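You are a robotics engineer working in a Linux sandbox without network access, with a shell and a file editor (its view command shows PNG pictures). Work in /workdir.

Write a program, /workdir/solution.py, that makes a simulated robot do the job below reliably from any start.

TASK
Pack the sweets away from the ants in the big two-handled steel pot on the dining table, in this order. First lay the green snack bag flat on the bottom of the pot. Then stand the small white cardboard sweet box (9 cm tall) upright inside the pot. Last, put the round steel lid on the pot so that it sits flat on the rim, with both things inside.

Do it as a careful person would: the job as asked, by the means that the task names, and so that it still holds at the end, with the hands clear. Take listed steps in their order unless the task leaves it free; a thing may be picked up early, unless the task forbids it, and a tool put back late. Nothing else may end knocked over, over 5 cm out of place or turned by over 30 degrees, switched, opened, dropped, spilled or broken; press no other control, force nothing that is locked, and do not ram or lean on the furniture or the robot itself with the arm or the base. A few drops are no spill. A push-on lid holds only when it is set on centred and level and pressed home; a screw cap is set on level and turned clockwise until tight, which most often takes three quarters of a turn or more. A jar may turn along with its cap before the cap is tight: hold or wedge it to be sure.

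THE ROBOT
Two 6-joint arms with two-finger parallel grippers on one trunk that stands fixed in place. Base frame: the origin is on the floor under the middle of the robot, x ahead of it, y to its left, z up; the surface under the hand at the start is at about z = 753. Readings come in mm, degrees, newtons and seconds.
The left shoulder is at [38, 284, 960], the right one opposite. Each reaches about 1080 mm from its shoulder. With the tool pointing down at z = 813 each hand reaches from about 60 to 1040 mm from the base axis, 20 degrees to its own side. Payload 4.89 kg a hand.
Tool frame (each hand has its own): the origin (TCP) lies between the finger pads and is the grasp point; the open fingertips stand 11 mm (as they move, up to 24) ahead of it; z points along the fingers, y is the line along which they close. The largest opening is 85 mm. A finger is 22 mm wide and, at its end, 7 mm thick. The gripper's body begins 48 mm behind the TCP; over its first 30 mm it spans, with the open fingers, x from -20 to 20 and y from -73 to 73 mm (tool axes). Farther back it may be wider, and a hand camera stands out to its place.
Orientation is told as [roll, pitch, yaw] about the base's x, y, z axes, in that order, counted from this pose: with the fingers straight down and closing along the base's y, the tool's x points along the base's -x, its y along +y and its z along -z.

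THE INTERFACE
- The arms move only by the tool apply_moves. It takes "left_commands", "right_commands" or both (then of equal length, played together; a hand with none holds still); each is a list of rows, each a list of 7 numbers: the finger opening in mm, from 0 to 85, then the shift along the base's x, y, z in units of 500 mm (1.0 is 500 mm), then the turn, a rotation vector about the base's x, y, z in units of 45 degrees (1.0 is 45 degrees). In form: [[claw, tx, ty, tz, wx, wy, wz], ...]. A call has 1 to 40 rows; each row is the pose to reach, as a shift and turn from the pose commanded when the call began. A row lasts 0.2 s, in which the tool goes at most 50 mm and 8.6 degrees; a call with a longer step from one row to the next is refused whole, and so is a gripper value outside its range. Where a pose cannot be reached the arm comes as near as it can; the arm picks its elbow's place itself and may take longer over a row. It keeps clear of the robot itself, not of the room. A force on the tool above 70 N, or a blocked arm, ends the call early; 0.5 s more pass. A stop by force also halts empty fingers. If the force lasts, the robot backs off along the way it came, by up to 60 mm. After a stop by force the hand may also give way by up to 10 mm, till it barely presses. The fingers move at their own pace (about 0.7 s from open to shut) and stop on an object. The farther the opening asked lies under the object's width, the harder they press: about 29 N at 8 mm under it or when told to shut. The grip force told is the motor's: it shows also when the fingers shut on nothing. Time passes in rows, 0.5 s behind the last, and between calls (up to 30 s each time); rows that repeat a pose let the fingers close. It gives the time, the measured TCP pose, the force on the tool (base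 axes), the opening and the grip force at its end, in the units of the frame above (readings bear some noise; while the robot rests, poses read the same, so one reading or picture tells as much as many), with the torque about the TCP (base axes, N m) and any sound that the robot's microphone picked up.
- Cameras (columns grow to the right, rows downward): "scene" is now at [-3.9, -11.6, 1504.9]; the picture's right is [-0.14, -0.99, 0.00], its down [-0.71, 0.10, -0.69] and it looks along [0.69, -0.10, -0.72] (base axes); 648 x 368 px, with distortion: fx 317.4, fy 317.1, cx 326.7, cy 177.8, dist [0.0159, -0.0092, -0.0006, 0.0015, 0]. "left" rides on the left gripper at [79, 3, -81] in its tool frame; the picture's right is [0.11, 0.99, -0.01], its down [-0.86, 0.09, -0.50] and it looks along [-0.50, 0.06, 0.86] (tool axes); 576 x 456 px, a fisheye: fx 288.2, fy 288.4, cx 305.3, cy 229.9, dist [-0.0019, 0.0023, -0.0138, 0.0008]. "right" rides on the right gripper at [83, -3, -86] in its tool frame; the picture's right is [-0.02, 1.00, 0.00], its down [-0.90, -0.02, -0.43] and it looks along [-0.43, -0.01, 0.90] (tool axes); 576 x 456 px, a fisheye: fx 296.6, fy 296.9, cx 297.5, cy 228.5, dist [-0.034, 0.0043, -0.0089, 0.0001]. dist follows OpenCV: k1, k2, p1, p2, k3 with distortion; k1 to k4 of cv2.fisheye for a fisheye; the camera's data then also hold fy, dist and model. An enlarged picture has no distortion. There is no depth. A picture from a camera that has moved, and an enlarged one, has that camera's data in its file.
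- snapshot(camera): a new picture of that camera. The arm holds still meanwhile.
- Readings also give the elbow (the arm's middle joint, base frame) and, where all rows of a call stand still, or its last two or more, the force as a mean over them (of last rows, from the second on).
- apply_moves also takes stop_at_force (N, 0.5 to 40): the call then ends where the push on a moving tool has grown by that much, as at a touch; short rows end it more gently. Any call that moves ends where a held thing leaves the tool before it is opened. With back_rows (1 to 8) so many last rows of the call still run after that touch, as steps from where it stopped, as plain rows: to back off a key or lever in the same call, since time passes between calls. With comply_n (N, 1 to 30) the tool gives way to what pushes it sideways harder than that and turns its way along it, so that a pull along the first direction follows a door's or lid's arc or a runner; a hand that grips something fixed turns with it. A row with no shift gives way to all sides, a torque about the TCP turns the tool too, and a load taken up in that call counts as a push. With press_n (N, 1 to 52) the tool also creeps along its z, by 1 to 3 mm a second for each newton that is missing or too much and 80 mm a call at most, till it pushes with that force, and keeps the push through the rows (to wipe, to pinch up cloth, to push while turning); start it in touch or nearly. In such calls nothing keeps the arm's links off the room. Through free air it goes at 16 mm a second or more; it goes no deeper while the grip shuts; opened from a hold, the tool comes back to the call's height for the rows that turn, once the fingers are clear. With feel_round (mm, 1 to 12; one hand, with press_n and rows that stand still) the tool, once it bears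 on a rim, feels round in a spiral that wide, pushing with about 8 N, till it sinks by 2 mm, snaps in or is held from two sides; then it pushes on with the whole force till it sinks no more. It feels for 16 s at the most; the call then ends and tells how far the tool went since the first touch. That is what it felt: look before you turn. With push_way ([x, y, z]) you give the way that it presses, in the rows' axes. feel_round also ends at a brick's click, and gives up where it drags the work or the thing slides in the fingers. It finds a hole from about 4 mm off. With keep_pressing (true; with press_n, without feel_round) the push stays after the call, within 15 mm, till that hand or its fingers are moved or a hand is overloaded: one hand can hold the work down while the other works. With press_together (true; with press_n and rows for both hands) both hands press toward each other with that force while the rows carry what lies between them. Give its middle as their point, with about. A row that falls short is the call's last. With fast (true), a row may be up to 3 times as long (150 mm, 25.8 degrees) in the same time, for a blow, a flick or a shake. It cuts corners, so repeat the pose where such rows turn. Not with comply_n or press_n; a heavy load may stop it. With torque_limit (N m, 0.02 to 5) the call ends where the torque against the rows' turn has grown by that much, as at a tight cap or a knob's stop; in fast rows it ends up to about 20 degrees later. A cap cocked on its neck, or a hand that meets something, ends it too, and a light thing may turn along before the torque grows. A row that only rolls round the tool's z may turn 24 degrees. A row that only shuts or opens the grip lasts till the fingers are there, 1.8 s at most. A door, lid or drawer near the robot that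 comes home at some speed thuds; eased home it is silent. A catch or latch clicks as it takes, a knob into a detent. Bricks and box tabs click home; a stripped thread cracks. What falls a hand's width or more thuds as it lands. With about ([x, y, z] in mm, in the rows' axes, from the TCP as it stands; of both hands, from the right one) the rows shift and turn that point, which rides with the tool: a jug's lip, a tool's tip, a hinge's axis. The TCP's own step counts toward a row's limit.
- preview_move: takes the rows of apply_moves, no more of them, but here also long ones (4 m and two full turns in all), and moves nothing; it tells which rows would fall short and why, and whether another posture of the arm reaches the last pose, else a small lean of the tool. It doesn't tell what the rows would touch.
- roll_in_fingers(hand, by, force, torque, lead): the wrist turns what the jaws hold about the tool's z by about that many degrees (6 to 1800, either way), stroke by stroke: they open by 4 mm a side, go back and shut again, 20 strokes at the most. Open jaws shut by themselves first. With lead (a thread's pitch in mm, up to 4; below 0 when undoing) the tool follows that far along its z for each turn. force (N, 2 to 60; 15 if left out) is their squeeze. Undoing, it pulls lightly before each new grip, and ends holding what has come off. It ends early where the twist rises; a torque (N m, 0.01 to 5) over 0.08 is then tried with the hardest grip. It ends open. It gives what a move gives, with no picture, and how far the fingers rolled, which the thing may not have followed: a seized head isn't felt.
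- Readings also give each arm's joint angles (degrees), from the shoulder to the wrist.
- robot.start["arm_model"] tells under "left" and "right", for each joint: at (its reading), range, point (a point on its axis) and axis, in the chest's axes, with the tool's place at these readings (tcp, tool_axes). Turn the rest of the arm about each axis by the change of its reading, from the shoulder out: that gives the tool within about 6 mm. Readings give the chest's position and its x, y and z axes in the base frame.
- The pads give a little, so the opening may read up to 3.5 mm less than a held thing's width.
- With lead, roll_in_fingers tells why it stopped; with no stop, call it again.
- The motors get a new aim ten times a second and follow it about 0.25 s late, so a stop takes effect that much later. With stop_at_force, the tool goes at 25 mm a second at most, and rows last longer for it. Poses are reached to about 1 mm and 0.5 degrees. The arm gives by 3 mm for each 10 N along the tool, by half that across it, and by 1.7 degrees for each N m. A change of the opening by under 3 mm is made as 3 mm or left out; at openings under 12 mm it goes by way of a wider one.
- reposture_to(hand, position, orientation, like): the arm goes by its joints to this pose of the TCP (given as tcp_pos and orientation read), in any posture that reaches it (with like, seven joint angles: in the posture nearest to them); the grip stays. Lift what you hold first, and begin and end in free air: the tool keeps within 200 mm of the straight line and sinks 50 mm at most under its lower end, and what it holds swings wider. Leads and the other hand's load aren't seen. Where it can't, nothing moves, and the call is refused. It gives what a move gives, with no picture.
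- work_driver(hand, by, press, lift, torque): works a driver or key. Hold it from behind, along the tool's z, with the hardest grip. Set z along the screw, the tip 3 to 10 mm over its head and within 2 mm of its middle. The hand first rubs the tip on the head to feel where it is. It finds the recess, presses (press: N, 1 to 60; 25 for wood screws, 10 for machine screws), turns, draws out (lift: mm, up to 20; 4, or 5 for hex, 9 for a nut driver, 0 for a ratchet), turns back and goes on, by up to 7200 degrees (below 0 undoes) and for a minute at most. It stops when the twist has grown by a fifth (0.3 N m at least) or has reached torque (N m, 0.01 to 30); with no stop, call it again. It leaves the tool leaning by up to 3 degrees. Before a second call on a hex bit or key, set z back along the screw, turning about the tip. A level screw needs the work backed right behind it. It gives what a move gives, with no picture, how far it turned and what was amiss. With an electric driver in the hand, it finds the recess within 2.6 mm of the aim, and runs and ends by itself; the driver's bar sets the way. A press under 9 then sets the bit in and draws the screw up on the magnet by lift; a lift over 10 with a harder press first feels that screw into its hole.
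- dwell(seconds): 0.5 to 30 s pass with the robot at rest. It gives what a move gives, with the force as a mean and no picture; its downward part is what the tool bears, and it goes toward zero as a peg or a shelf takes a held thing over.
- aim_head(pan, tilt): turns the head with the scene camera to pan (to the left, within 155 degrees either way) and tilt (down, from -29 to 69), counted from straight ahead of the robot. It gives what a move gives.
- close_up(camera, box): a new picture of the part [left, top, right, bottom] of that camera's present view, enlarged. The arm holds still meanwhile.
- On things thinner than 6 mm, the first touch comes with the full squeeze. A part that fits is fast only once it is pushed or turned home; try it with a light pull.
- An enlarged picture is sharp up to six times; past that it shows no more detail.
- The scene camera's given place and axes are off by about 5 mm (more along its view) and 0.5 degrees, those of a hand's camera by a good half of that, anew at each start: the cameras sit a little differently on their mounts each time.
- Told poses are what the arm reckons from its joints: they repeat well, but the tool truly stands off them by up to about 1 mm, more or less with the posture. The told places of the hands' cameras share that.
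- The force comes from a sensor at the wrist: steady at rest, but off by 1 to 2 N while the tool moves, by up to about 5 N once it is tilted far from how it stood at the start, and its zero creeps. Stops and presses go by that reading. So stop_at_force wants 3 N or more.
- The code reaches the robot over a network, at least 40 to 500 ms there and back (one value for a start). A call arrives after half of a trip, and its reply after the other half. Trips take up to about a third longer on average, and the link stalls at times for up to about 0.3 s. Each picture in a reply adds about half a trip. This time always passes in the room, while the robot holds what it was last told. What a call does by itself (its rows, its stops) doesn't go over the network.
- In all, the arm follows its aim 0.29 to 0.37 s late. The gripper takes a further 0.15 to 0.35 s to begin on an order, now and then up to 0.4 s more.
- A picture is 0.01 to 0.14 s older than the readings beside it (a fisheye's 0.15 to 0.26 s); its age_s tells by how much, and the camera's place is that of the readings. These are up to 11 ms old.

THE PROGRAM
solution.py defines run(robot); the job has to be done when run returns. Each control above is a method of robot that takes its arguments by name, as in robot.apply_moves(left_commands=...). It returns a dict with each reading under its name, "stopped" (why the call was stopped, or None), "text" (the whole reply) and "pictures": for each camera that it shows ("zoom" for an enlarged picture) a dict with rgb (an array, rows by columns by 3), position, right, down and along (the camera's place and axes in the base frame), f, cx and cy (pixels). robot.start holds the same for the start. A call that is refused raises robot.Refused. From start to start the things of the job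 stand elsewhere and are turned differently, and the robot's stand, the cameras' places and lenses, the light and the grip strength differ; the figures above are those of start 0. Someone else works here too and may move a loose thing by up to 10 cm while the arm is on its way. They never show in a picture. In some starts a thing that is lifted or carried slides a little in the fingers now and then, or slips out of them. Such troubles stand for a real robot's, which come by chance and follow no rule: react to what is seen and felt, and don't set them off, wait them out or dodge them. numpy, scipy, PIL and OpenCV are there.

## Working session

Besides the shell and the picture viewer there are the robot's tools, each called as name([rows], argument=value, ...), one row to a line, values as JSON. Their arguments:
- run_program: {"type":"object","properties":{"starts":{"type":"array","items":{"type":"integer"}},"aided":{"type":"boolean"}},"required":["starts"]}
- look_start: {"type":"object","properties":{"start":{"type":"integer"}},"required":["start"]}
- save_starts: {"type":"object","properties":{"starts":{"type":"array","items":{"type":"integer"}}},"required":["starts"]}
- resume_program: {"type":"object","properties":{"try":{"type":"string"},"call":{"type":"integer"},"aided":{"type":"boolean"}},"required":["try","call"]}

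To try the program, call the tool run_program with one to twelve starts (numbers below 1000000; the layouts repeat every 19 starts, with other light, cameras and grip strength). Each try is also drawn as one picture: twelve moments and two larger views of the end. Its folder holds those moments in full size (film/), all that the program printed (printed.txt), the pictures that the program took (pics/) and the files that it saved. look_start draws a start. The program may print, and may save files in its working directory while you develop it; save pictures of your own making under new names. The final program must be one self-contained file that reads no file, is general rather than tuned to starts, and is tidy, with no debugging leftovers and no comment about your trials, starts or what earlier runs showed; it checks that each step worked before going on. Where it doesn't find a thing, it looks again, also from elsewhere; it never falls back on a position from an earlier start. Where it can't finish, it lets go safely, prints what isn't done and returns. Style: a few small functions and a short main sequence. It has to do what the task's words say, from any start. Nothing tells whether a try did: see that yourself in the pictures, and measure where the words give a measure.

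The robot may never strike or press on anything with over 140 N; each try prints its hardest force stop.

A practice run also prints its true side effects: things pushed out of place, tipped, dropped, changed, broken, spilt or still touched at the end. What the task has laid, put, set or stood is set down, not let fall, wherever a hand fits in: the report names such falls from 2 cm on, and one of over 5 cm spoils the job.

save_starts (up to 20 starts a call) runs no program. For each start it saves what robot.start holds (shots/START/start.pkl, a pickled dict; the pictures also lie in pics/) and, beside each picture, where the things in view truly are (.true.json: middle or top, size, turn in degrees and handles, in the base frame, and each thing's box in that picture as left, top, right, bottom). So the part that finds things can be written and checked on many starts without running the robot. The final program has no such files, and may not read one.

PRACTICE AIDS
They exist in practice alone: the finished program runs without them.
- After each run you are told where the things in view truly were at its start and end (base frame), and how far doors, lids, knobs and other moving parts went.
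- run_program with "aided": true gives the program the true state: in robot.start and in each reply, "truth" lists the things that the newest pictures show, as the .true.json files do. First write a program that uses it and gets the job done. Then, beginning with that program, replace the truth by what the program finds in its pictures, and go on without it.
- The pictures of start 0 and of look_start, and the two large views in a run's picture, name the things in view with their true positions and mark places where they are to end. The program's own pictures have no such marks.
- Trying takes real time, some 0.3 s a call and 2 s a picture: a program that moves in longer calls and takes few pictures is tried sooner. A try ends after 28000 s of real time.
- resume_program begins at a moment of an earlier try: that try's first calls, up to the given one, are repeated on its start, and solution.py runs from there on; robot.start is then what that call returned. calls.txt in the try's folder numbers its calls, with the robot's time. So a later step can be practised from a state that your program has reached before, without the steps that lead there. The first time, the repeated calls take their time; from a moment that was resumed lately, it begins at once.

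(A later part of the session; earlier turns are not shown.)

```bash
cd /workdir && ls runs/029_start41 && cat runs/029_start41/printed.txt | head -50 && cat runs/029_start41/out.txt | cut -c1-220 | tail -90; cat dev/trace.py
```

```text
calls.txt
film
film.png
log2.json
out.txt
pics
printed.txt
solution.py
v00.png
v01.png
v02.png
v03.png
v04.png
v05.png
v06.png
v07.png
v08.png
v09.png
v10.png
v11.png
v12.png
v13.png
v14.png
v15.png
v16.png
v17.png
v18.png
v19.png
v20.png
v21.png
v22.png
v23.png
v24.png
v25.png
v26.png
v27.png
v28.png
v29.png
v30.png
v31.png
v32.png
v33.png
v34.png
v35.png
v36.png
v37.png
v38.png
v39.png
v40.png
v41.png
v42.png
v43.png
v44.png
v45.png
v46.png
v47.png
v48.png
v49.png
v50.png
v51.png
v52.png
v53.png
v54.png
v55.png
v56.png
v57.png
v58.png
v59.png
v60.png
v61.png
v62.png
v63.png
v64.png
v65.png
v66.png
v67.png
v68.png
v69.png
v70.png
v71.png
v72.png
v73.png
v74.png
FORCE pot100
Trouble: forced drop.
Trouble: no hand can get at the box and bring it to the pot.
Trouble: the left hand met something on its way.
Trouble: the left hand fell short of its goal.
Trouble: the left hand met something on its way.
Trouble: the left hand fell short of its goal.
Trouble: the left hand met something on its way.
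Not done: put the lid flat on the pot's rim
50 see_pot v0+1 [786.1, 168.4, 907.7, 116.6] m1.13 0.7 
69 see_pot v9+3 [780.9, 157.9, 907.7, 118.2] m1.21 0.98 | T [781.0, 158.0, 831.0] yaw 99.0 tilt 0
69 see_pot v0+1 [789.6, 169.5, 907.8, 118.9] m1.13 0.81 
69 see_bag v9+3 None m0.63 | T [479.0, -9.0, 770.0] top 26 z [15, 15, 15, 14]
69 see_bag v0+1 [482.3, 1.6, 774.3, 96.8, 1.0, 3.8, -0.1, -0.9, 3.6, -0.1, -0.8, -3.8, 0.1, 0.7, -3.7, 0.1] m2.12 0.96 
82 see_bag v12+4 [479.5, -8.1, 774.2, 96.6, 0.7, 2.7, -3.1, -1.6, 3.2, -2.8, -0.2, -2.5, 0.0, 1.1, -3.4, -1.8] m2.10 0.91 | T [479.0, -9.0, 770.0] top 26 z [15, 15, 15, 14]
82 plan bag 69.1 left [470, 79, 791, -52, 0, 7] [472, 60, 758] [0, 1, 0] 1
88 unmoved bag_outline v16 True 0.97 [0.4, 1.7]
94 STOP left left [0.6, 0.0, 9.9] [0.7, 1.1, 0.3] 
96 STOP left left [0.6, 0.0, 9.8] [0.8, 1.2, 0.5] 
97 unmoved bag_outline v17 True 0.94 [0.3, 0.9]
112 see_bag v18+1 None m0.33 
112 unmoved near_rim v18 True 0.94 [0.2, -0.2]
122 grip 32 32.0 0.0
128 see_pot v19+1 [791.3, 169.9, 907.8, 119.1] m1.10 0.79 
144 see_pot v20+3 [780.9, 157.7, 907.8, 118.3] m1.25 0.97 | T [781.0, 158.0, 831.0] yaw 99.0 tilt 0
144 see_pot v19+1 [791.2, 170.0, 907.8, 119.1] m1.10 0.78 
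144 see_bag v20+3 [795.3, 170.7, 779.2, 199.0, 2.8, 2.1, 2.6, 2.0, 0.8, -0.3, 3.5, -4.7, -0.5, -8.4, 1.9, -2.5] m2.09 0.89 | T [793.0, 170.0, 776.0] top 33 z [25, 26, 18, 21]
144 see_box v20+3 None m0.98 0.27 0.4 m0.82 0.5 0.63 m1.17 0.5 0.43 | T [458.0, -116.0, 799.0] yaw 163.0 tilt 0
144 see_box v19+1 [460.2, -107.0, 801.1, 164.0, 47.6, 28.8, 84.8, -0.0, 0.0] m1.51 1.0 0.54 m1.19 0.55 0.43 m1.28 0.78 0.49 
164 see_box v23+4 [458.6, -116.5, 798.8, 162.6, 47.3, 27.2, 84.9, 0.1, 0.1] m1.33 0.96 0.16 m0.67 0.25 0.14 m0.63 0.32 0.15 | T [458.0, -116.0, 799.0] yaw 163.0 tilt 0
174 plan box 15.5 left [457, -122, 843, 0, 24, -107] 47 [712, 143, 850, 0, 24, 12]
180 unmoved box_outline v27 True 0.97 [-0.6, -1.0]
182 unmoved box_outline v28 True 0.92 [-0.8, -1.5]
186 grip 40.3 46.0 24.3
194 unmoved near_rim v29 True 0.98 [-0.1, -0.3]
FORCE pot100
202 ['heard: thud']
202 grip 71.0 70.8 0.0
Trouble: forced drop.
206 see_pot v30+1 [791.4, 169.9, 907.8, 119.0] m1.10 0.79 
219 see_pot v31+3 [780.9, 157.9, 907.7, 118.2] m1.24 0.97 | T [781.0, 158.0, 831.0] yaw 99.0 tilt 0
219 see_pot v30+1 [791.4, 170.0, 907.8, 119.1] m1.10 0.77 
219 see_bag v31+3 [795.4, 170.8, 779.2, 198.9, 2.8, 1.8, 3.6, 1.7, 1.1, -2.3, 3.3, -4.7, -2.6, -7.8, 1.8, -1.2] m2.08 0.89 | T [793.0, 170.0, 776.0] top 33 z [25, 26, 19, 21]
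219 see_box v31+3 [699.7, 135.3, 805.2, 136.9, 46.8, 26.6, 85.9, -1.1, 0.1] m1.15 0.89 0.25 m0.79 0.54 0.41 m1.17 0.46 0.48 | T [699.0, 135.0, 804.0] yaw -43.0 tilt 0
Trouble: no hand can get at the box and bring it to the pot.
228 see_pot v34+1 [791.4, 170.0, 907.8, 119.1] m1.10 0.78 
242 see_pot v35+3 [781.0, 157.9, 907.8, 118.2] m1.25 0.97 | T [781.0, 158.0, 831.0] yaw 99.0 tilt 0
242 see_lid v35+3 None m1.11 0.89 0.34 | T [507.0, 264.0, 778.0] yaw 95.0 tilt 0
242 see_pot v34+1 [791.4, 170.0, 907.8, 119.1] m1.10 0.78 
242 see_bag v35+3 [795.4, 170.8, 779.2, 198.8, 2.6, 2.0, 2.6, 2.0, 0.9, -0.6, 3.3, -4.6, -1.1, -8.0, 1.8, -0.9] m2.08 0.9 | T [793.0, 170.0, 776.0] top 33 z [25, 26, 19, 21]
242 see_box v35+3 [699.7, 135.4, 805.5, 136.5, 46.8, 26.6, 86.2, -0.9, -0.1] m1.16 0.9 0.28 m0.80 0.56 0.41 m1.17 0.49 0.49 | T [699.0, 135.0, 804.0] yaw -43.0 tilt 0
242 see_lid v34+1 [511.8, 277.0, 757.8, 119.7, -0.0, -0.0] m1.06 0.94 0.84 
257 STOP left left [-5.2, -2.3, 24.9] [0.0, -0.7, 0.0] stopped in row 7 (left hand): the force on the tool passed its limit at 72 N (the readings are from after the stop); the commanded pose is now the measured one
Trouble: the left hand met something on its way.
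260 see_pot v41+1 [791.4, 170.0, 907.8, 119.1] m1.10 0.8 
272 see_pot v42+3 [780.8, 157.9, 907.7, 118.2] m1.24 0.97 | T [781.0, 158.0, 831.0] yaw 99.0 tilt 0
272 see_lid v42+3 None m1.11 0.89 0.37 | T [507.0, 264.0, 778.0] yaw 95.0 tilt 0
272 see_pot v41+1 [791.2, 169.9, 907.8, 119.1] m1.10 0.79 
272 see_bag v42+3 [795.3, 170.9, 779.3, 198.7, 2.5, 1.5, 2.7, 1.7, 1.5, -0.7, 3.7, -4.9, -0.9, -7.9, 1.8, -0.7] m2.07 0.91 | T [793.0, 170.0, 776.0] top 33 z [25, 26, 19, 21]
272 see_box v42+3 [699.5, 135.3, 805.3, 137.1, 47.1, 26.7, 85.9, -0.9, -0.1] m1.20 0.88 0.32 m0.80 0.56 0.39 m1.19 0.49 0.46 | T [699.0, 135.0, 804.0] yaw -43.0 tilt 0
272 see_lid v41+1 [511.8, 277.0, 757.8, 119.7, -0.0, -0.0] m1.06 0.94 0.82 
287 see_lid v45+4 [507.5, 263.8, 756.1, 120.3, -0.1, -0.1] m1.14 0.94 0.83 | T [507.0, 264.0, 778.0] yaw 95.0 tilt 0
287 plan lid 1 left [507, 264, 802, 0, 0, -19] [781, 158, 954, 0, 0, -20]
Trouble: the left hand fell short of its goal.
294 see_pot v49+1 [791.4, 170.1, 907.8, 119.1] m1.10 0.77 
307 see_pot v50+3 [780.9, 157.8, 907.8, 118.2] m1.25 0.97 | T [781.0, 158.0, 831.0] yaw 99.0 tilt 0
307 see_lid v50+3 None m1.11 0.89 0.35 | T [507.0, 264.0, 778.0] yaw 95.0 tilt 0
307 see_pot v49+1 [791.3, 170.0, 907.8, 119.1] m1.10 0.77 
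307 see_bag v50+3 [795.3, 170.6, 779.3, 198.7, 2.6, 1.7, 2.3, 1.8, 1.4, -1.4, 3.6, -4.9, -0.4, -8.0, 1.8, 0.1] m2.08 0.9 | T [793.0, 170.0, 776.0] top 33 z [25, 26, 19, 21]
307 see_box v50+3 [699.6, 135.0, 805.2, 137.1, 46.9, 26.6, 85.8, -0.9, 0.1] m1.17 0.9 0.27 m0.80 0.57 0.38 m1.18 0.47 0.44 | T [699.0, 135.0, 804.0] yaw -43.0 tilt 0
307 see_lid v49+1 [511.8, 276.9, 757.8, 119.7, -0.0, -0.0] m1.06 0.92 0.84 
321 STOP left left [-3.5, -1.0, 24.5] [0.4, 0.1, -0.5] stopped in row 7 (left hand): the force on the tool passed its limit at 99 N (the readings are from after the stop); the commanded pose is now the measured one
Trouble: the left hand met something on its way.
324 see_pot v56+1 [791.4, 170.0, 907.8, 119.1] m1.10 0.79 
337 see_pot v57+3 [781.0, 157.6, 907.8, 118.2] m1.25 0.97 | T [781.0, 158.0, 831.0] yaw 99.0 tilt 0
337 see_lid v57+3 None m1.11 0.89 0.35 | T [507.0, 264.0, 778.0] yaw 95.0 tilt 0
337 see_pot v56+1 [791.4, 169.9, 907.8, 119.1] m1.10 0.78 
337 see_bag v57+3 [795.4, 170.6, 779.3, 198.8, 2.6, 1.8, 3.0, 1.9, 1.1, -1.3, 3.4, -4.8, -1.1, -8.0, 1.9, 0.1] m2.08 0.91 | T [793.0, 170.0, 776.0] top 33 z [25, 26, 19, 21]
337 see_box v57+3 [699.7, 135.1, 805.5, 137.5, 46.8, 26.6, 86.0, -1.0, -0.1] m1.16 0.9 0.3 m0.80 0.6 0.36 m1.17 0.57 0.46 | T [699.0, 135.0, 804.0] yaw -43.0 tilt 0
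337 see_lid v56+1 [511.8, 277.0, 757.8, 119.7, -0.0, -0.0] m1.06 0.91 0.81 
351 see_lid v60+4 [507.2, 263.7, 755.8, 120.4, 0.0, -0.1] m1.14 0.94 0.83 | T [507.0, 264.0, 778.0] yaw 95.0 tilt 0
351 plan lid 1 left [507, 264, 802, 0, 0, -19] [781, 158, 954, 0, 0, -20]
Trouble: the left hand fell short of its goal.
359 see_pot v64+1 [791.4, 170.0, 907.8, 119.1] m1.10 0.78 
372 see_pot v65+3 [780.9, 157.8, 907.9, 118.2] m1.25 0.97 | T [781.0, 158.0, 831.0] yaw 99.0 tilt 0
372 see_lid v65+3 None m1.11 0.89 0.36 | T [507.0, 264.0, 778.0] yaw 95.0 tilt 0
372 see_pot v64+1 [791.5, 170.1, 907.8, 119.1] m1.10 0.78 
372 see_bag v65+3 [795.3, 170.7, 779.3, 198.7, 2.5, 1.6, 4.2, 1.9, 1.1, -1.1, 3.5, -4.7, -0.7, -7.9, 2.0, -0.0] m2.08 0.91 | T [793.0, 170.0, 776.0] top 33 z [25, 26, 19, 21]
372 see_box v65+3 [699.5, 135.1, 805.2, 137.1, 46.9, 26.7, 86.0, -1.0, -0.1] m1.19 0.88 0.27 m0.80 0.57 0.39 m1.18 0.47 0.47 | T [699.0, 135.0, 804.0] yaw -43.0 tilt 0
372 see_lid v64+1 [511.8, 276.9, 757.8, 119.7, -0.0, -0.0] m1.06 0.93 0.81 
387 STOP left left [-3.7, -2.4, 23.6] [0.2, 0.4, -0.3] stopped in row 7 (left hand): the force on the tool passed its limit at 95 N (the readings are from after the stop); the commanded pose is now the measured one
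Trouble: the left hand met something on its way.
389 see_pot v71+1 [791.2, 170.0, 907.8, 119.1] m1.10 0.78 
403 see_pot v72+3 [780.9, 157.8, 907.8, 118.2] m1.24 0.97 | T [781.0, 158.0, 831.0] yaw 99.0 tilt 0
403 see_lid v72+3 None m1.11 0.89 0.35 | T [507.0, 264.0, 778.0] yaw 95.0 tilt 0
403 see_pot v71+1 [791.3, 170.0, 907.8, 119.2] m1.10 0.77 
403 see_bag v72+3 [795.2, 170.8, 779.2, 198.8, 2.7, 2.0, 2.3, 1.9, 1.0, -1.0, 3.3, -4.7, -0.9, -8.0, 1.8, -0.9] m2.08 0.91 | T [793.0, 170.0, 776.0] top 33 z [25, 26, 19, 21]
403 see_box v72+3 [699.6, 135.3, 805.2, 136.9, 47.0, 26.7, 85.9, -1.0, 0.0] m1.19 0.88 0.25 m0.80 0.56 0.4 m1.18 0.56 0.47 | T [699.0, 135.0, 804.0] yaw -43.0 tilt 0
Not done: put the lid flat on the pot's rim


# ================= DEV TRACE (appended for practice only)
import json, traceback
_LOG=[]; _J={}; _T={}
class _R:
    def __init__(s,r): s._r=r
    def __getattr__(s,k): return getattr(s._r,k)
    def snapshot(s,**k): return s.note(s._r.snapshot(**k))
    def close_up(s,**k): return s.note(s._r.close_up(**k))
    def note(s,r):
        _T.clear(); _T.update({t['name']:t for t in r.get('truth') or [] if 'centre' in t}); return r
def _truth(f):
    t=_T.get(dict(see_pot='stock pot',see_lid='pot lid',see_bag='coconut candy bag',see_box='sweet box')[f])
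    return '' if not t else '| T %s %s'%(t['centre'],'top %d z %s'%(t['top_z']-_J['job'].table,[int(c[2]-_J['job'].table) for c in t['corners']]) if 'corners' in t else 'yaw %s tilt %s'%(t['yaw'],t['tilt']))
def _t(): return round(max(a.reply['t'] for a in _J['job'].arms))
def _f(x): return None if x is None else np.round(x,1).tolist()
_vi=View.__init__
def _vinit(self,picture,error):
    _vi(self,picture,error); self.n=len(_LOG)
    cv2.imwrite(f'v{self.n:02d}.png',picture['rgb'][...,::-1])
    _LOG.append(dict(pic={k:(v.tolist() if hasattr(v,'tolist') else v) for k,v in picture.items() if k!='rgb'},err=error,pose=None,truth=dict(_T)))
View.__init__=_vinit
_hh=View.hide_hand
def _hide(self,pose,width): _hh(self,pose,width); _LOG[self.n].update(pose=pose.tolist(),width=width)
View.hide_hand=_hide
_S=[]
_fit=fit
def fit(*a,**k):
    r=_fit(*a,**k); _S.append(round(float(r[1]),2)); _J['fit']=r[0]
    if k.get('calibrate'): print(_t(),'cal',_f(r[0]),_S[-1],_f(a[0][0].error))
    return r
_match=match
def match(*a,**k):
    r=_match(*a,**k); _S.append('m%.2f'%r[0][0]); return r
def _wrap_see(f):
    def g(views,near,span):
        _S.clear(); r=f(views,near,span); print(_t(),f.__name__,'v%d+%d'%(views[0].n,len(views)),_f(r),*_S,_truth(f.__name__) if len(views)>1 else '')
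        _J['calls'].append((f.__name__,[v.n for v in views],_f(near),span)); return r
    return g
see_pot,see_lid,see_bag,see_box=map(_wrap_see,(see_pot,see_lid,see_bag,see_box))
_un=Job.confirm
def _conf(self,name,view,outline,thing,**k):
    r=False
    try: _un(self,name,view,outline,thing,**k); r=True
    finally: print(_t(),'unmoved',outline.__name__,'v%d'%view.n,r,_S[-1],_f((_J['fit']-thing)[:2]))
Job.confirm=_conf
_bp=Job.choose
def _ch(self,name,plans):
    plans=list(plans); r=_bp(self,name,plans); print(_t(),'plan',name,round(max(p[0] for p in plans),1),r[0].name,*[np.round(x).astype(int).tolist() for x in r[1:]]); return r
Job.choose=_ch
_play=Arm.play
def _pl(self,poses,widths,**o):
    try: return _play(self,poses,widths,**o)
    finally:
        if self.reply.get('stopped'): print(_t(),'STOP',self.name,'left',_f((self.pose-poses[-1])[:3]),_f(self.read('ft_force')),'' if 'stop_at_force' in o else self.reply['stopped'])
        elif 'reach' in self.reply.get('text',''): print(_t(),'REACH',_f(poses[-1]),_f(self.pose),[l[:200] for l in self.reply['text'].split('\n') if 'reach' in l])
        if 'heard' in self.reply.get('text',''): print(_t(),[l[:200] for l in self.reply['text'].split('\n') if 'heard' in l])
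Arm.play=_pl
_gr=Arm.grip
def _grip(self,w): r=_gr(self,w); print(_t(),'grip',_f(w),r,self.read('finger_force')); return r
Arm.grip=_grip
_ji=Job.__init__
def _jinit(self,robot): _ji(self,robot); _J['job']=self
Job.__init__=_jinit
_run=run
def run(robot):
    _J['calls']=[]
    with open('out.txt','w') as f, contextlib.redirect_stdout(f):
        try: _run(_R(robot))
        except Exception: print(traceback.format_exc())
    json.dump(dict(views=_LOG,calls=_J['calls']),open('log2.json','w'),default=lambda a:a.tolist())
    print(*[l for l in open('out.txt') if not l[0].isdigit()],sep='',end='')
```

```bash
cd /workdir && cat runs/029_start51/printed.txt | head -50 && cat runs/029_start51/out.txt | cut -c1-220 | grep -n -i -B12 -A6 "met some" | head -90
```

```text
Trouble: the load slipped out of the fingers.
Trouble: the right hand met something on its way.
FORCE pot140
Trouble: forced drop.
Done.
31-178 STOP right left [-181.7, -198.4, 53.4] [-0.5, -1.0, 0.6] stopped in row 14 (right hand): the held thing left the tool; the commanded pose is now the measured one
32-178 ['heard: thud']
33-Trouble: the load slipped out of the fingers.
34-181 see_pot v29+1 [809.2, -68.5, 892.6, 115.1] m1.03 0.76 
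35-196 see_pot v30+3 [809.8, -72.7, 892.7, 118.4] m1.16 0.95 | T [809.0, -72.0, 816.0] yaw 84.0 tilt 0
36-196 see_pot v29+1 [809.1, -68.6, 892.6, 115.1] m1.03 0.77 
37-196 see_bag v30+3 [829.3, -75.7, 764.1, 170.9, -2.4, 1.0, 0.9, 1.0, 2.6, -2.7, 0.2, -1.6, -0.6, 1.1, -1.9, 2.8] m2.07 0.86 | T [828.0, -74.0, 760.0] top 31 z [25, 20, 21, 18]
38-196 see_box v30+3 None m1.02 0.41 0.26 m0.82 0.43 0.48 m1.29 0.41 0.34 | T [694.0, -318.0, 785.0] yaw 13.0 tilt 180
39-196 see_box v29+1 [698.3, -314.1, 786.1, 11.8, 48.0, 29.2, 86.4, -0.0, 0.0] m1.45 0.9 0.37 m0.95 0.4 0.34 m1.23 0.48 0.61 
40-211 see_box v33+4 [694.3, -318.7, 785.3, 12.3, 48.8, 29.2, 87.1, -0.1, 0.1] m1.32 0.8 0.23 m0.62 0.29 0.3 m0.75 0.47 0.3 | T [694.0, -318.0, 785.0] yaw 13.0 tilt 180
41-211 plan box 4.5 right [697, -318, 834, 0, 8, 12] 29 [732, -67, 840, 0, 8, -4]
42-221 STOP right left [5.7, 0.6, 37.4] [-0.6, 1.2, 0.5] stopped in row 9 (right hand): the force on the tool passed its limit at 86 N (the readings are from after the stop); the commanded pose is now the measured one
43:Trouble: the right hand met something on its way.
44-224 see_pot v37+1 [809.0, -68.6, 892.6, 114.9] m1.03 0.76 
45-238 see_pot v38+3 [809.7, -72.7, 892.6, 118.4] m1.16 0.95 | T [809.0, -72.0, 816.0] yaw 84.0 tilt 0
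46-238 see_pot v37+1 [808.9, -68.5, 892.6, 114.9] m1.03 0.8 
47-238 see_bag v38+3 [829.4, -75.7, 764.1, 170.8, -2.6, 0.7, 0.5, 0.6, 3.2, -3.2, 0.3, -1.7, -1.6, 1.7, -2.2, 0.8] m2.07 0.88 | T [828.0, -74.0, 760.0] top 31 z [25, 20, 21, 18]
48-238 see_box v38+3 None m1.01 0.38 0.31 m0.81 0.42 0.48 m1.28 0.39 0.31 | T [694.0, -318.0, 785.0] yaw 13.0 tilt 180
49-238 see_box v37+1 [698.3, -314.1, 786.1, 12.1, 48.1, 29.2, 86.4, -0.0, -0.0] m1.45 0.9 0.36 m0.95 0.42 0.34 m1.24 0.5 0.61 
```

```bash
cd /workdir && cat runs/029_start51/out.txt | cut -c1-220 | sed -n 20,75p; grep -n "" runs/029_start41/calls.txt | awk -F'[: ]+' '1' | sed -n 75,125p | cut -c1-200; cat dev/x_force.py dev/x_modes.py
```

```text
140 see_pot v20+3 [809.7, -72.8, 892.6, 118.3] m1.15 0.95 | T [809.0, -72.0, 816.0] yaw 84.0 tilt 0
140 see_pot v19+1 [809.1, -68.6, 892.6, 115.1] m1.03 0.77 
140 see_bag v20+3 [829.3, -75.8, 764.1, 170.5, -2.8, 1.1, 1.1, 1.1, 2.8, -2.3, 0.1, -1.6, -1.8, 1.5, -2.4, 0.6] m2.07 0.86 | T [828.0, -74.0, 760.0] top 31 z [25, 20, 21, 18]
140 see_box v20+3 None m1.01 0.38 0.35 m0.82 0.41 0.48 m1.29 0.4 0.24 | T [453.0, -391.0, 785.0] yaw 154.0 tilt 0
140 see_box v19+1 [457.8, -387.1, 786.1, 154.8, 48.5, 28.9, 86.2, 0.0, 0.0] m1.44 0.87 0.51 m0.95 0.4 0.32 m1.27 0.6 0.51 
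154 REACH [358.9, -395.2, 1048.1, 0.0, -28.0, 4.7] [371.7, -405.6, 1048.2, 2.7, -24.9, 4.5] ["right hand out of reach, approached as far as the arm can: row 6 (row 6: the arm would meet the robot's body; short by 16.0 mm
156 see_box v23+4 [453.7, -391.4, 785.0, 154.1, 49.6, 28.3, 87.7, 0.5, 0.1] m1.38 0.93 0.52 m0.64 0.28 0.41 m0.60 0.33 0.24 | T [453.0, -391.0, 785.0] yaw 154.0 tilt 0
156 plan box 15.0 right [457, -385, 831, 0, 25, 64] 50 [736, -68, 837, 0, 24, -4]
166 unmoved box_outline v27 True 0.92 [0.8, 2.0]
170 unmoved box_outline v28 True 0.82 [1.1, 2.1]
173 grip 42.6 48.0 20.3
178 STOP right left [-181.7, -198.4, 53.4] [-0.5, -1.0, 0.6] stopped in row 14 (right hand): the held thing left the tool; the commanded pose is now the measured one
178 ['heard: thud']
Trouble: the load slipped out of the fingers.
181 see_pot v29+1 [809.2, -68.5, 892.6, 115.1] m1.03 0.76 
196 see_pot v30+3 [809.8, -72.7, 892.7, 118.4] m1.16 0.95 | T [809.0, -72.0, 816.0] yaw 84.0 tilt 0
196 see_pot v29+1 [809.1, -68.6, 892.6, 115.1] m1.03 0.77 
196 see_bag v30+3 [829.3, -75.7, 764.1, 170.9, -2.4, 1.0, 0.9, 1.0, 2.6, -2.7, 0.2, -1.6, -0.6, 1.1, -1.9, 2.8] m2.07 0.86 | T [828.0, -74.0, 760.0] top 31 z [25, 20, 21, 18]
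196 see_box v30+3 None m1.02 0.41 0.26 m0.82 0.43 0.48 m1.29 0.41 0.34 | T [694.0, -318.0, 785.0] yaw 13.0 tilt 180
196 see_box v29+1 [698.3, -314.1, 786.1, 11.8, 48.0, 29.2, 86.4, -0.0, 0.0] m1.45 0.9 0.37 m0.95 0.4 0.34 m1.23 0.48 0.61 
211 see_box v33+4 [694.3, -318.7, 785.3, 12.3, 48.8, 29.2, 87.1, -0.1, 0.1] m1.32 0.8 0.23 m0.62 0.29 0.3 m0.75 0.47 0.3 | T [694.0, -318.0, 785.0] yaw 13.0 tilt 180
211 plan box 4.5 right [697, -318, 834, 0, 8, 12] 29 [732, -67, 840, 0, 8, -4]
221 STOP right left [5.7, 0.6, 37.4] [-0.6, 1.2, 0.5] stopped in row 9 (right hand): the force on the tool passed its limit at 86 N (the readings are from after the stop); the commanded pose is now the measured one
Trouble: the right hand met something on its way.
224 see_pot v37+1 [809.0, -68.6, 892.6, 114.9] m1.03 0.76 
238 see_pot v38+3 [809.7, -72.7, 892.6, 118.4] m1.16 0.95 | T [809.0, -72.0, 816.0] yaw 84.0 tilt 0
238 see_pot v37+1 [808.9, -68.5, 892.6, 114.9] m1.03 0.8 
238 see_bag v38+3 [829.4, -75.7, 764.1, 170.8, -2.6, 0.7, 0.5, 0.6, 3.2, -3.2, 0.3, -1.7, -1.6, 1.7, -2.2, 0.8] m2.07 0.88 | T [828.0, -74.0, 760.0] top 31 z [25, 20, 21, 18]
238 see_box v38+3 None m1.01 0.38 0.31 m0.81 0.42 0.48 m1.28 0.39 0.31 | T [694.0, -318.0, 785.0] yaw 13.0 tilt 180
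238 see_box v37+1 [698.3, -314.1, 786.1, 12.1, 48.1, 29.2, 86.4, -0.0, -0.0] m1.45 0.9 0.36 m0.95 0.42 0.34 m1.24 0.5 0.61 
254 see_box v41+4 [694.3, -318.6, 785.7, 12.9, 48.8, 29.4, 87.0, 0.1, 0.2] m1.28 0.76 0.21 m0.69 0.41 0.23 m0.75 0.28 0.25 | T [694.0, -318.0, 785.0] yaw 13.0 tilt 180
254 plan box 1.7 right [704, -317, 832, 0, 32, 13] 29 [741, -58, 838, 0, 32, -12]
263 unmoved box_outline v45 True 1.0 [1.5, 0.2]
266 unmoved box_outline v46 True 0.83 [1.3, 0.3]
270 grip 22.4 28.4 24.0
276 unmoved near_rim v47 True 0.8 [-0.2, -0.1]
FORCE pot140
284 ['heard: thud']
284 grip 53.4 53.6 0.1
Trouble: forced drop.
288 see_pot v48+1 [809.1, -68.6, 892.6, 114.9] m1.05 0.78 
302 see_pot v49+3 [809.6, -72.7, 892.7, 118.3] m1.18 0.95 | T [809.0, -72.0, 816.0] yaw 84.0 tilt 0
302 see_pot v48+1 [809.1, -68.4, 892.6, 115.1] m1.05 0.79 
302 see_bag v49+3 [865.8, -95.4, 764.2, 166.3, 3.7, 1.5, -2.6, 1.7, 2.8, 3.9, -0.9, -7.0, 13.2, -4.5, 2.8, -2.2] m1.70 0.71 | T [857.0, -93.0, 780.0] top 89 z [8, 89, 79, 4]
302 see_box v49+3 [811.0, -19.3, 762.1, 346.2, 48.7, 28.9, 86.3, 88.6, 0.5] m0.94 0.54 0.42 m1.20 0.89 0.48 m1.02 0.53 0.68 | T [810.0, -20.0, 762.0] yaw -13.0 tilt 89
302 plan box -1.2 right [802, -55, 777, -1, 24, -104] 49 [485, -220, 823, 0, -65, -24]
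313 unmoved box_outline v52 True 0.94 [-1.2, -2.8]
316 unmoved box_outline v53 True 1.0 [-4.9, 0.8]
319 grip 41.7 48.8 24.6
329 unmoved near_rim v54 True 0.84 [0.1, -0.6]
338 STOP right left [0.4, 0.3, 25.6] [-0.3, -0.4, 2.0] 
339 STOP right left [0.3, 0.3, 25.6] [-0.1, -0.3, 2.7] 
341 grip 58.7 58.8 0.1
347 see_pot v55+1 [809.0, -68.7, 892.6, 114.9] m1.05 0.79 
362 see_pot v56+3 [809.6, -72.6, 892.6, 118.4] m1.16 0.95 | T [809.0, -72.0, 816.0] yaw 84.0 tilt 0
362 see_pot v55+1 [808.8, -68.9, 892.6, 114.8] m1.05 0.8 
75:75 185.7 s apply_moves
76:76 187.4 s apply_moves
77:77 194.3 s apply_moves
78:78 194.6 s close_up
79:79 197.5 s apply_moves
80:80 199.3 s apply_moves
81:81 201.6 s apply_moves
82:82 205.7 s apply_moves
83:83 206.0 s close_up
84:84 210.9 s apply_moves
85:85 211.1 s snapshot
86:86 215.9 s apply_moves
87:87 216.2 s snapshot
88:88 219.2 s apply_moves
89:89 219.5 s snapshot
90:90 227.7 s apply_moves
91:91 227.9 s close_up
92:92 233.2 s apply_moves
93:93 233.5 s snapshot
94:94 239.1 s apply_moves
95:95 239.4 s snapshot
96:96 242.5 s apply_moves
97:97 242.8 s snapshot
98:98 248.9 s apply_moves
99:99 249.2 s snapshot
100:100 251.2 s apply_moves
101:101 251.5 s snapshot
102:102 254.0 s apply_moves
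103:103 254.3 s snapshot
104:104 256.7 s apply_moves
105:105 259.5 s apply_moves
106:106 259.7 s close_up
107:107 264.0 s apply_moves
108:108 264.3 s snapshot
109:109 269.0 s apply_moves
110:110 269.3 s snapshot
111:111 272.4 s apply_moves
112:112 272.7 s snapshot
113:113 278.9 s apply_moves
114:114 279.1 s snapshot
115:115 281.4 s apply_moves
116:116 281.6 s snapshot
117:117 284.1 s apply_moves
118:118 284.4 s snapshot
119:119 286.9 s apply_moves
120:120 287.1 s snapshot
121:121 290.1 s apply_moves
122:122 293.9 s apply_moves
123:123 294.1 s close_up
124:124 299.0 s apply_moves
125:125 299.3 s snapshot


# ================= forced mishaps (practice only)
_DONE=set(); _MODE={}
def _once(k):
    if k in _MODE['m'] and k not in _DONE: _DONE.add(k); print('FORCE',k); return True
def _drop(arm):
    arm.taken_at=None; arm.grip(min(85,arm.read('width')+25)); raise Slipped('forced drop')
_pb=pinch_bag
def pinch_bag(job,arm,*a):
    _pb(job,arm,*a)
    if _once('bag_low'): _drop(arm)
    if _once('bag_high'): arm.move(shifted(arm.pose,[40,0,120])); _drop(arm)
_take=take
def take(job,arm,name,*a):
    _take(job,arm,name,*a)
    def tilt(v):
        p=shifted(arm.pose,25*UP); arm.move(np.r_[p[:3],angles_of(turn_of(p[3:])*turn_about(np.array(v)))],slack=50)
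    if name=='box':
        if _once('box_x'): tilt([28,0,0]); _drop(arm)
        if _once('box_y'): tilt([0,-40,0]); _drop(arm)
        if _once('box_high'): arm.move(arm.leaned(shifted(arm.pose,150*UP))); _drop(arm)
        for f in (0,3,5,7):
            if _once('carry%d'%f):
                p=arm.pose; arm.travel(arm.leaned(np.r_[p[:2]+f/10*(job.pot[:2]-p[:2]),CARRY_HEIGHT-(0 if f else 120),p[3:]]),CARRY_HEIGHT-(0 if f else 120),step=30); _drop(arm)
    if name=='lid':
        for f in (3,6):
            if _once('lidc%d'%f):
                p=arm.pose; arm.travel(np.r_[p[:2]+f/10*(job.pot[:2]-p[:2]),job.pot[2]+96,p[3:]],job.pot[2]+96,step=25); _drop(arm)
        if _once('lid_high'): arm.move(shifted(arm.pose,130*UP)); _drop(arm)
_sd=Arm.set_down
def _set(arm,pose,width):
    job=_J['job']
    if width!=70 and flat_length(pose[:3]-job.pot[:3])<120:
        for h in (100,140,180):
            if _once('pot%d'%h):
                p=arm.leaned(shifted(pose,h*UP+h/12*way(bearing(job.pot[:3]-pose[:3]))),[0,0,60]); arm.move(p,step=15); _drop(arm)
        if _once('box_pot_low'): arm.move(shifted(pose,50*UP+20*way(bearing(job.pot[:3]-pose[:3]))),step=10); _drop(arm)
    if width==70:
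        for d in (8,25,70):
            if _once('lid_%d'%d): arm.move(shifted(arm.pose,[-d,0,0])); _drop(arm)
    _sd(arm,pose,width)
Arm.set_down=_set
_run2=run
def run(robot):
    _MODE['m']=MODES.get(which(robot),'').split(); _run2(robot)

MODES={k:['pot180','pot140','pot180','pot100'][k%4] for k in range(19)}
ROUNDS=9
```

View /workdir/runs/029_start41/film.png

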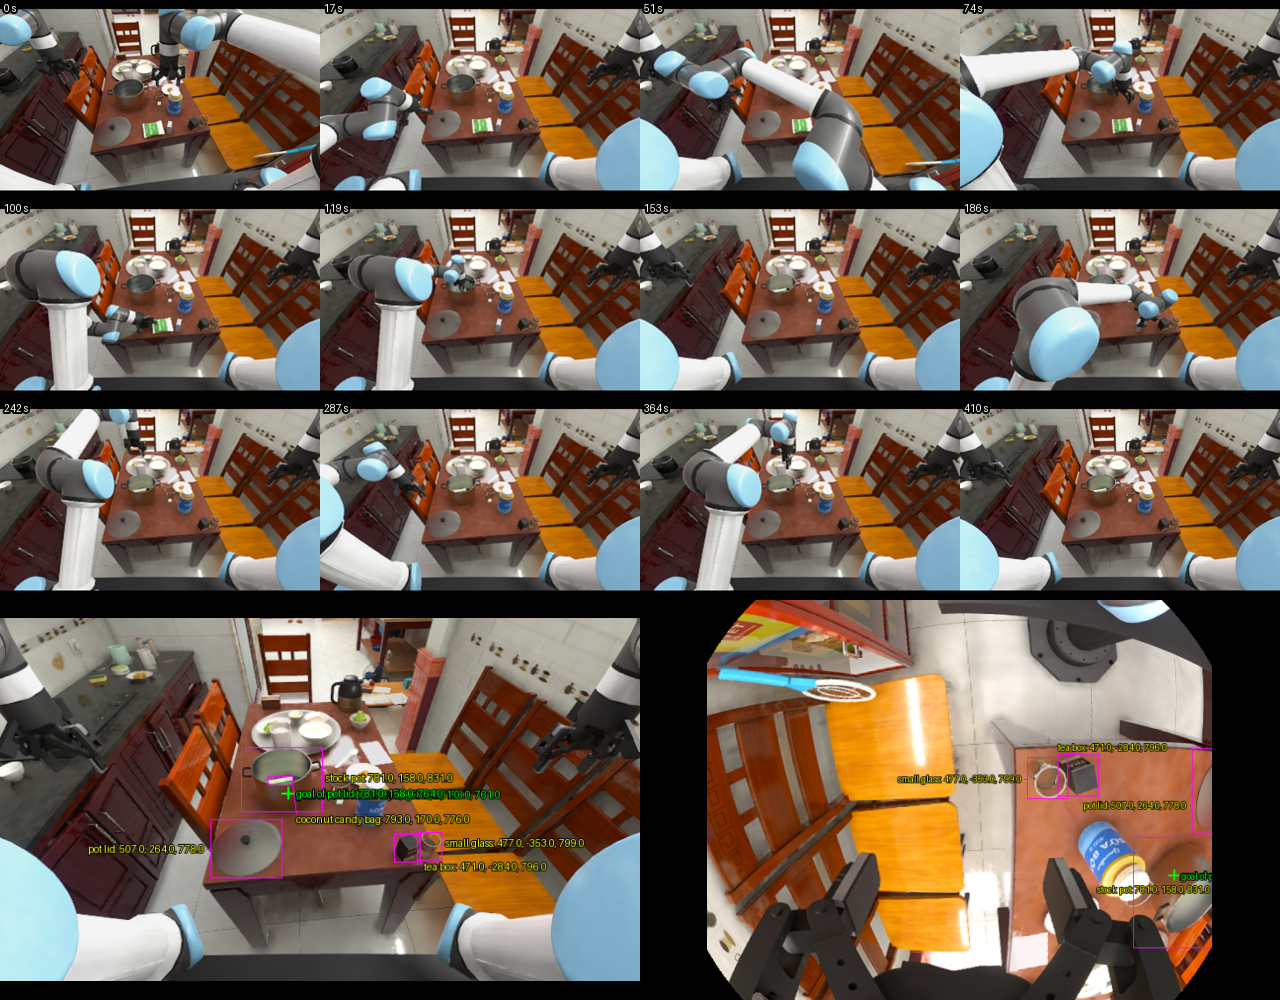

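View /workdir/runs/029_start51/film.png

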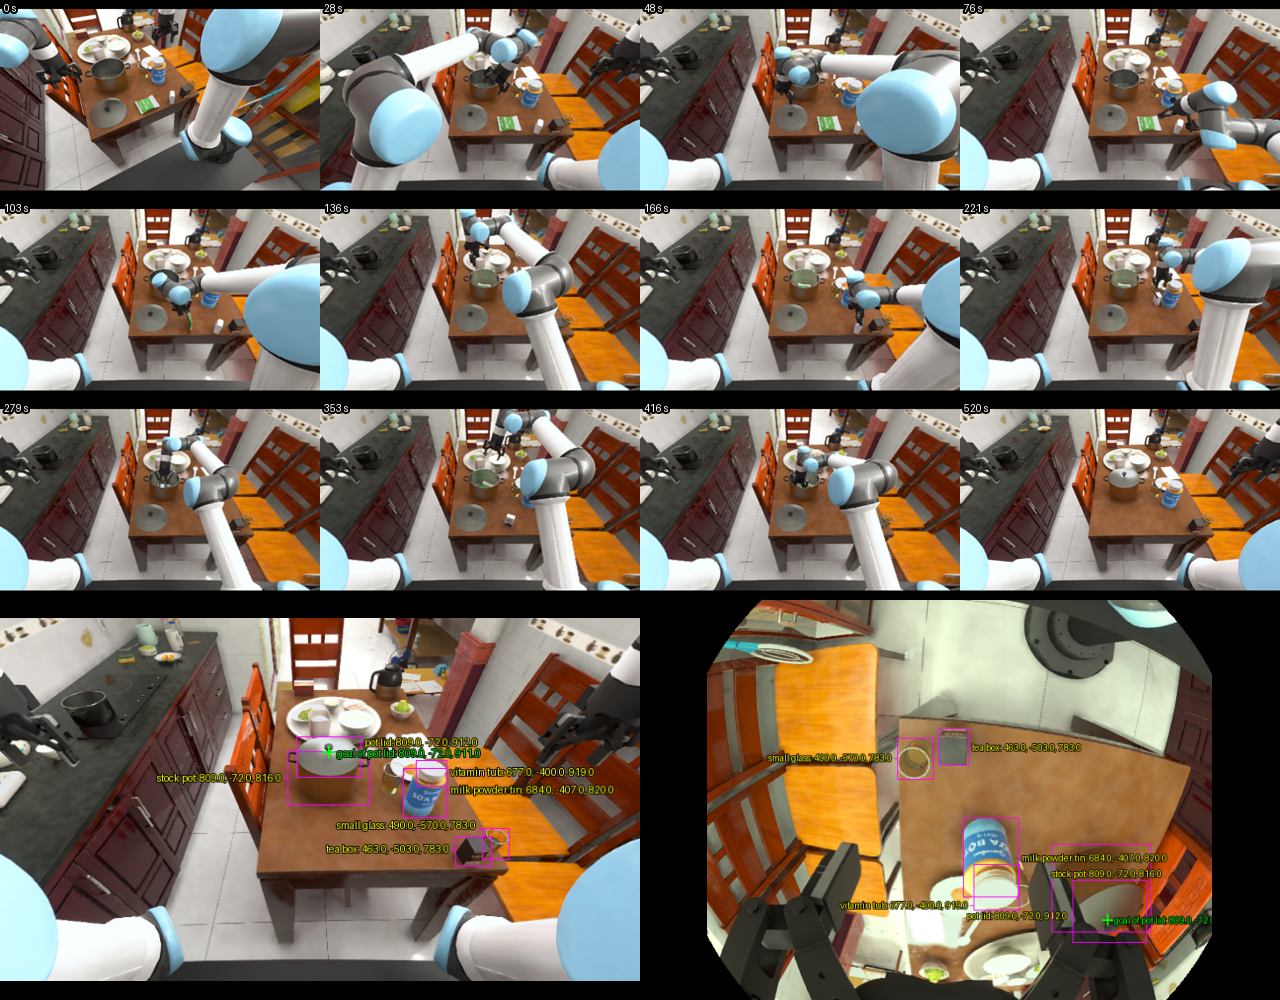

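```bash
cd /workdir && cat dev/chair.py dev/t_plan.py dev/ed.py dev/d2.py; ls dev shots | head -120; cat runs/029_start41/calls.txt | sed -n 104p
```

```text
from d2 import *
np.set_printoptions(precision=0)
st=pickle.load(open('../shots/0/start.pkl','rb')); R=types.SimpleNamespace(start=st); job=Job(R); A={a.name:a for a in job.arms}
TR={}
for s in range(19):
    TR[s]={}
    for f in glob.glob(f'../shots/{s}/pics/*.true.json'):
        T=json.load(open(f)); T=T if isinstance(T,list) else T['things']; TR[s].update({t['name']:t for t in T if 'centre' in t})
for f in glob.glob('../runs/0[12]*/log2.json'):
    for e in json.load(open(f))['views']:
        for k,t in (e.get('truth') or {}).items():
            if 'chair' in k or 'tub' in k or 'tin' in k: TR[int(f.split('start')[1].split('/')[0])%19].setdefault(k,t)
def links(arm,pose):
    h=arm.posture(pose)[0]; z=tool_axes(pose[3:])[:,2]; across=way(h+90); link=unit(np.cross(z,across)); W=pose[:3]-242*z; P5=W-100*link; P4=P5+127*arm.side*across
    return chain([W,P5,P4,P4+15*arm.side*across],15)
def clear(s,arm,pose):
    P=links(arm,pose); c=TR[s].get('dining chair'); r=[999,999]
    if c:
        q=turn_about(-c['yaw']*UP).apply(P-c['centre']); lo,hi=np.array([-204,200,0]),np.array([204,244,503])
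        r[0]=np.linalg.norm(q-np.clip(q,lo,hi),axis=1).min()-42
    c=TR[s]['vitamin tub']; d=P-c['centre']; r[1]=np.hypot(np.maximum(flat_length(d)-45,0),np.maximum(P[:,2]-c['foot_top_z'][1],0)).min()-42
    return np.array(r)
if __name__=='__main__':
  for s in range(19):
    p=TR[s]['stock pot']; job.table=p['foot_top_z'][0]; job.pot=np.r_[p['centre'][:2],job.table+150,118]; o=[]
    for path in ([(-40,153,55)],[(-62, 127, 38),(-36,119,38),(-8,103,38)],[(-62, 127, 45),(-36,119,45),(-8,103,42)]):
        LAYING[:]=path
        o.append([int(min(clear(s,a,q)[i] for q in laying_path(job,a,1))) for i,a in enumerate(job.arms)])
    C=np.array(TR[s]['coconut candy bag']['corners']); m=C[np.argsort(-C[:,1])[:2]].mean(0); outward=unit((m-C.mean(0))*[1,1,0])
    g=pinch_pose(job.on_table(m)+5*UP,bearing(outward),1,52,32)
    print(s,job.nearest(job.pot).name,'lay(left-chair,right-tin)',o,'pinch',clear(s,A['left'],g)[0].round(),clear(s,A['right'],g)[1].round())
from chair import *
for s in range(19):
    p=TR[s]['stock pot']; job.table=p['foot_top_z'][0]; job.pot=np.r_[p['centre'][:2],job.table+150,117.5]
    arm=job.nearest(job.pot); P=laying_path(job,arm,1); hd=bearing(-job.floor)
    job.bag=np.r_[job.floor-12*way(hd)+16*UP,hd,np.zeros(12)]
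    sp=[[spot_in_pot(job,a,sz,pitch) for pitch in range(-32,33,8)] for a in job.arms for sz in ((48,29,87),(29,48,87))]
    cl=[min([clear(s,job.arms[i//2],q)[i//2] for f,q in r if f>0],default=999) for i,r in enumerate(sp)]
    print(s,arm.name[0],[int(arm.reaches(laying_path(job,arm,f)).all()) for f in (1,-1)],room_in_pot(placed(P,hand_outline(0)),job.pot)[2:],np.degrees(np.arccos(-tool_axes(P[-2:,3:])[:,2,2])),'clr',[int(min(clear(s,a,q)[i] for q in laying_path(job,a,1))) for i,a in enumerate(job.arms)],'box',np.array([max(f for f,q in r) for r in sp]),np.array(cl))
def ed(f,*pairs):
    s=open(f).read()
    for a,b in zip(pairs[::2],pairs[1::2]):
        assert s.count(a)>=1,(f,a); s=s.replace(a,b)
    open(f,'w').write(s)
import json,glob,sys,time,os,pickle,types
for f in sorted(glob.glob('/workdir/src/[1-5]*.py')): exec(open(f).read())
np.set_printoptions(precision=1,suppress=True,linewidth=220,legacy='1.25')
def V(d,n,k=None):
    if k: return [V(d,n+i) for i in range(k)]
    e=json.load(open(d+'/log2.json'))['views'][n]; v=View(dict(e['pic'],rgb=cv2.imread(f'{d}/v{n:02d}.png')[...,::-1]),np.array(e['err']))
    if e['pose']: v.hide_hand(np.array(e['pose']),e['width'])
    v.T=e.get('truth'); v.e=e; return v
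def lines(d): return [l.replace(', ',',').split() for l in open(d+'/out.txt') if l[0].isdigit()]
def draw(v,P,col=(255,0,255),im=None):
    if im is None: im=(v.camera['rgb']*(0.6+0.4*v.free[...,None])).astype('u1').copy()
    for u in v.project(P): cv2.circle(im,(int(u[0]*8),int(u[1]*8)),8,col,-1,cv2.LINE_AA,3)
    return im
def sheet(ims,cols,w,out='dev/v.png'):
    ims=[cv2.resize(i,(w,int(w*.79)),interpolation=cv2.INTER_AREA) for i in ims]
    while len(ims)%cols: ims.append(ims[0]*0)
    cv2.imwrite(out,np.vstack([np.hstack(ims[i:i+cols]) for i in range(0,len(ims),cols)])[...,::-1])
dev:
a1.py
cal_009_start0.pkl
cal_009_start17.pkl
cal_009_start5.pkl
cal_009_start6.pkl
cal_010_start0.pkl
cal_010_start1.pkl
cal_010_start10.pkl
cal_010_start11.pkl
cal_010_start2.pkl
cal_010_start3.pkl
cal_010_start4.pkl
cal_010_start5.pkl
cal_010_start6.pkl
cal_010_start7.pkl
cal_010_start8.pkl
cal_010_start9.pkl
chair.py
d2.py
data.py
depth.py
e1.py
e2.py
e3.py
e4.py
e5.py
ed.py
grid.py
hang.py
hold.pkl
inpot.py
keys.py
lib.py
m0.png
m1.png
m2.png
m3.png
mk.sh
mont.py
o.sh
pick.py
src_v1
src_v2
src_v3
st.py
summ.py
t2.py
t3.py
t4.py
t5.py
t6.py
t7.py
t_bagz.py
t_cal.py
t_hold.py
t_obs.py
t_plan.py
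trace.py
v.png
v2.png
x_bag.py
x_carry.py
x_force.py
x_keys.py
x_lay.py
x_modes.py
x_pinch.py
x_soft.py
x_swivel.py
x_var.py

shots:
0
1
10
11
12
13
14
15
16
17
18
2
3
4
5
6
7
8
9
104 256.7 s apply_moves
```

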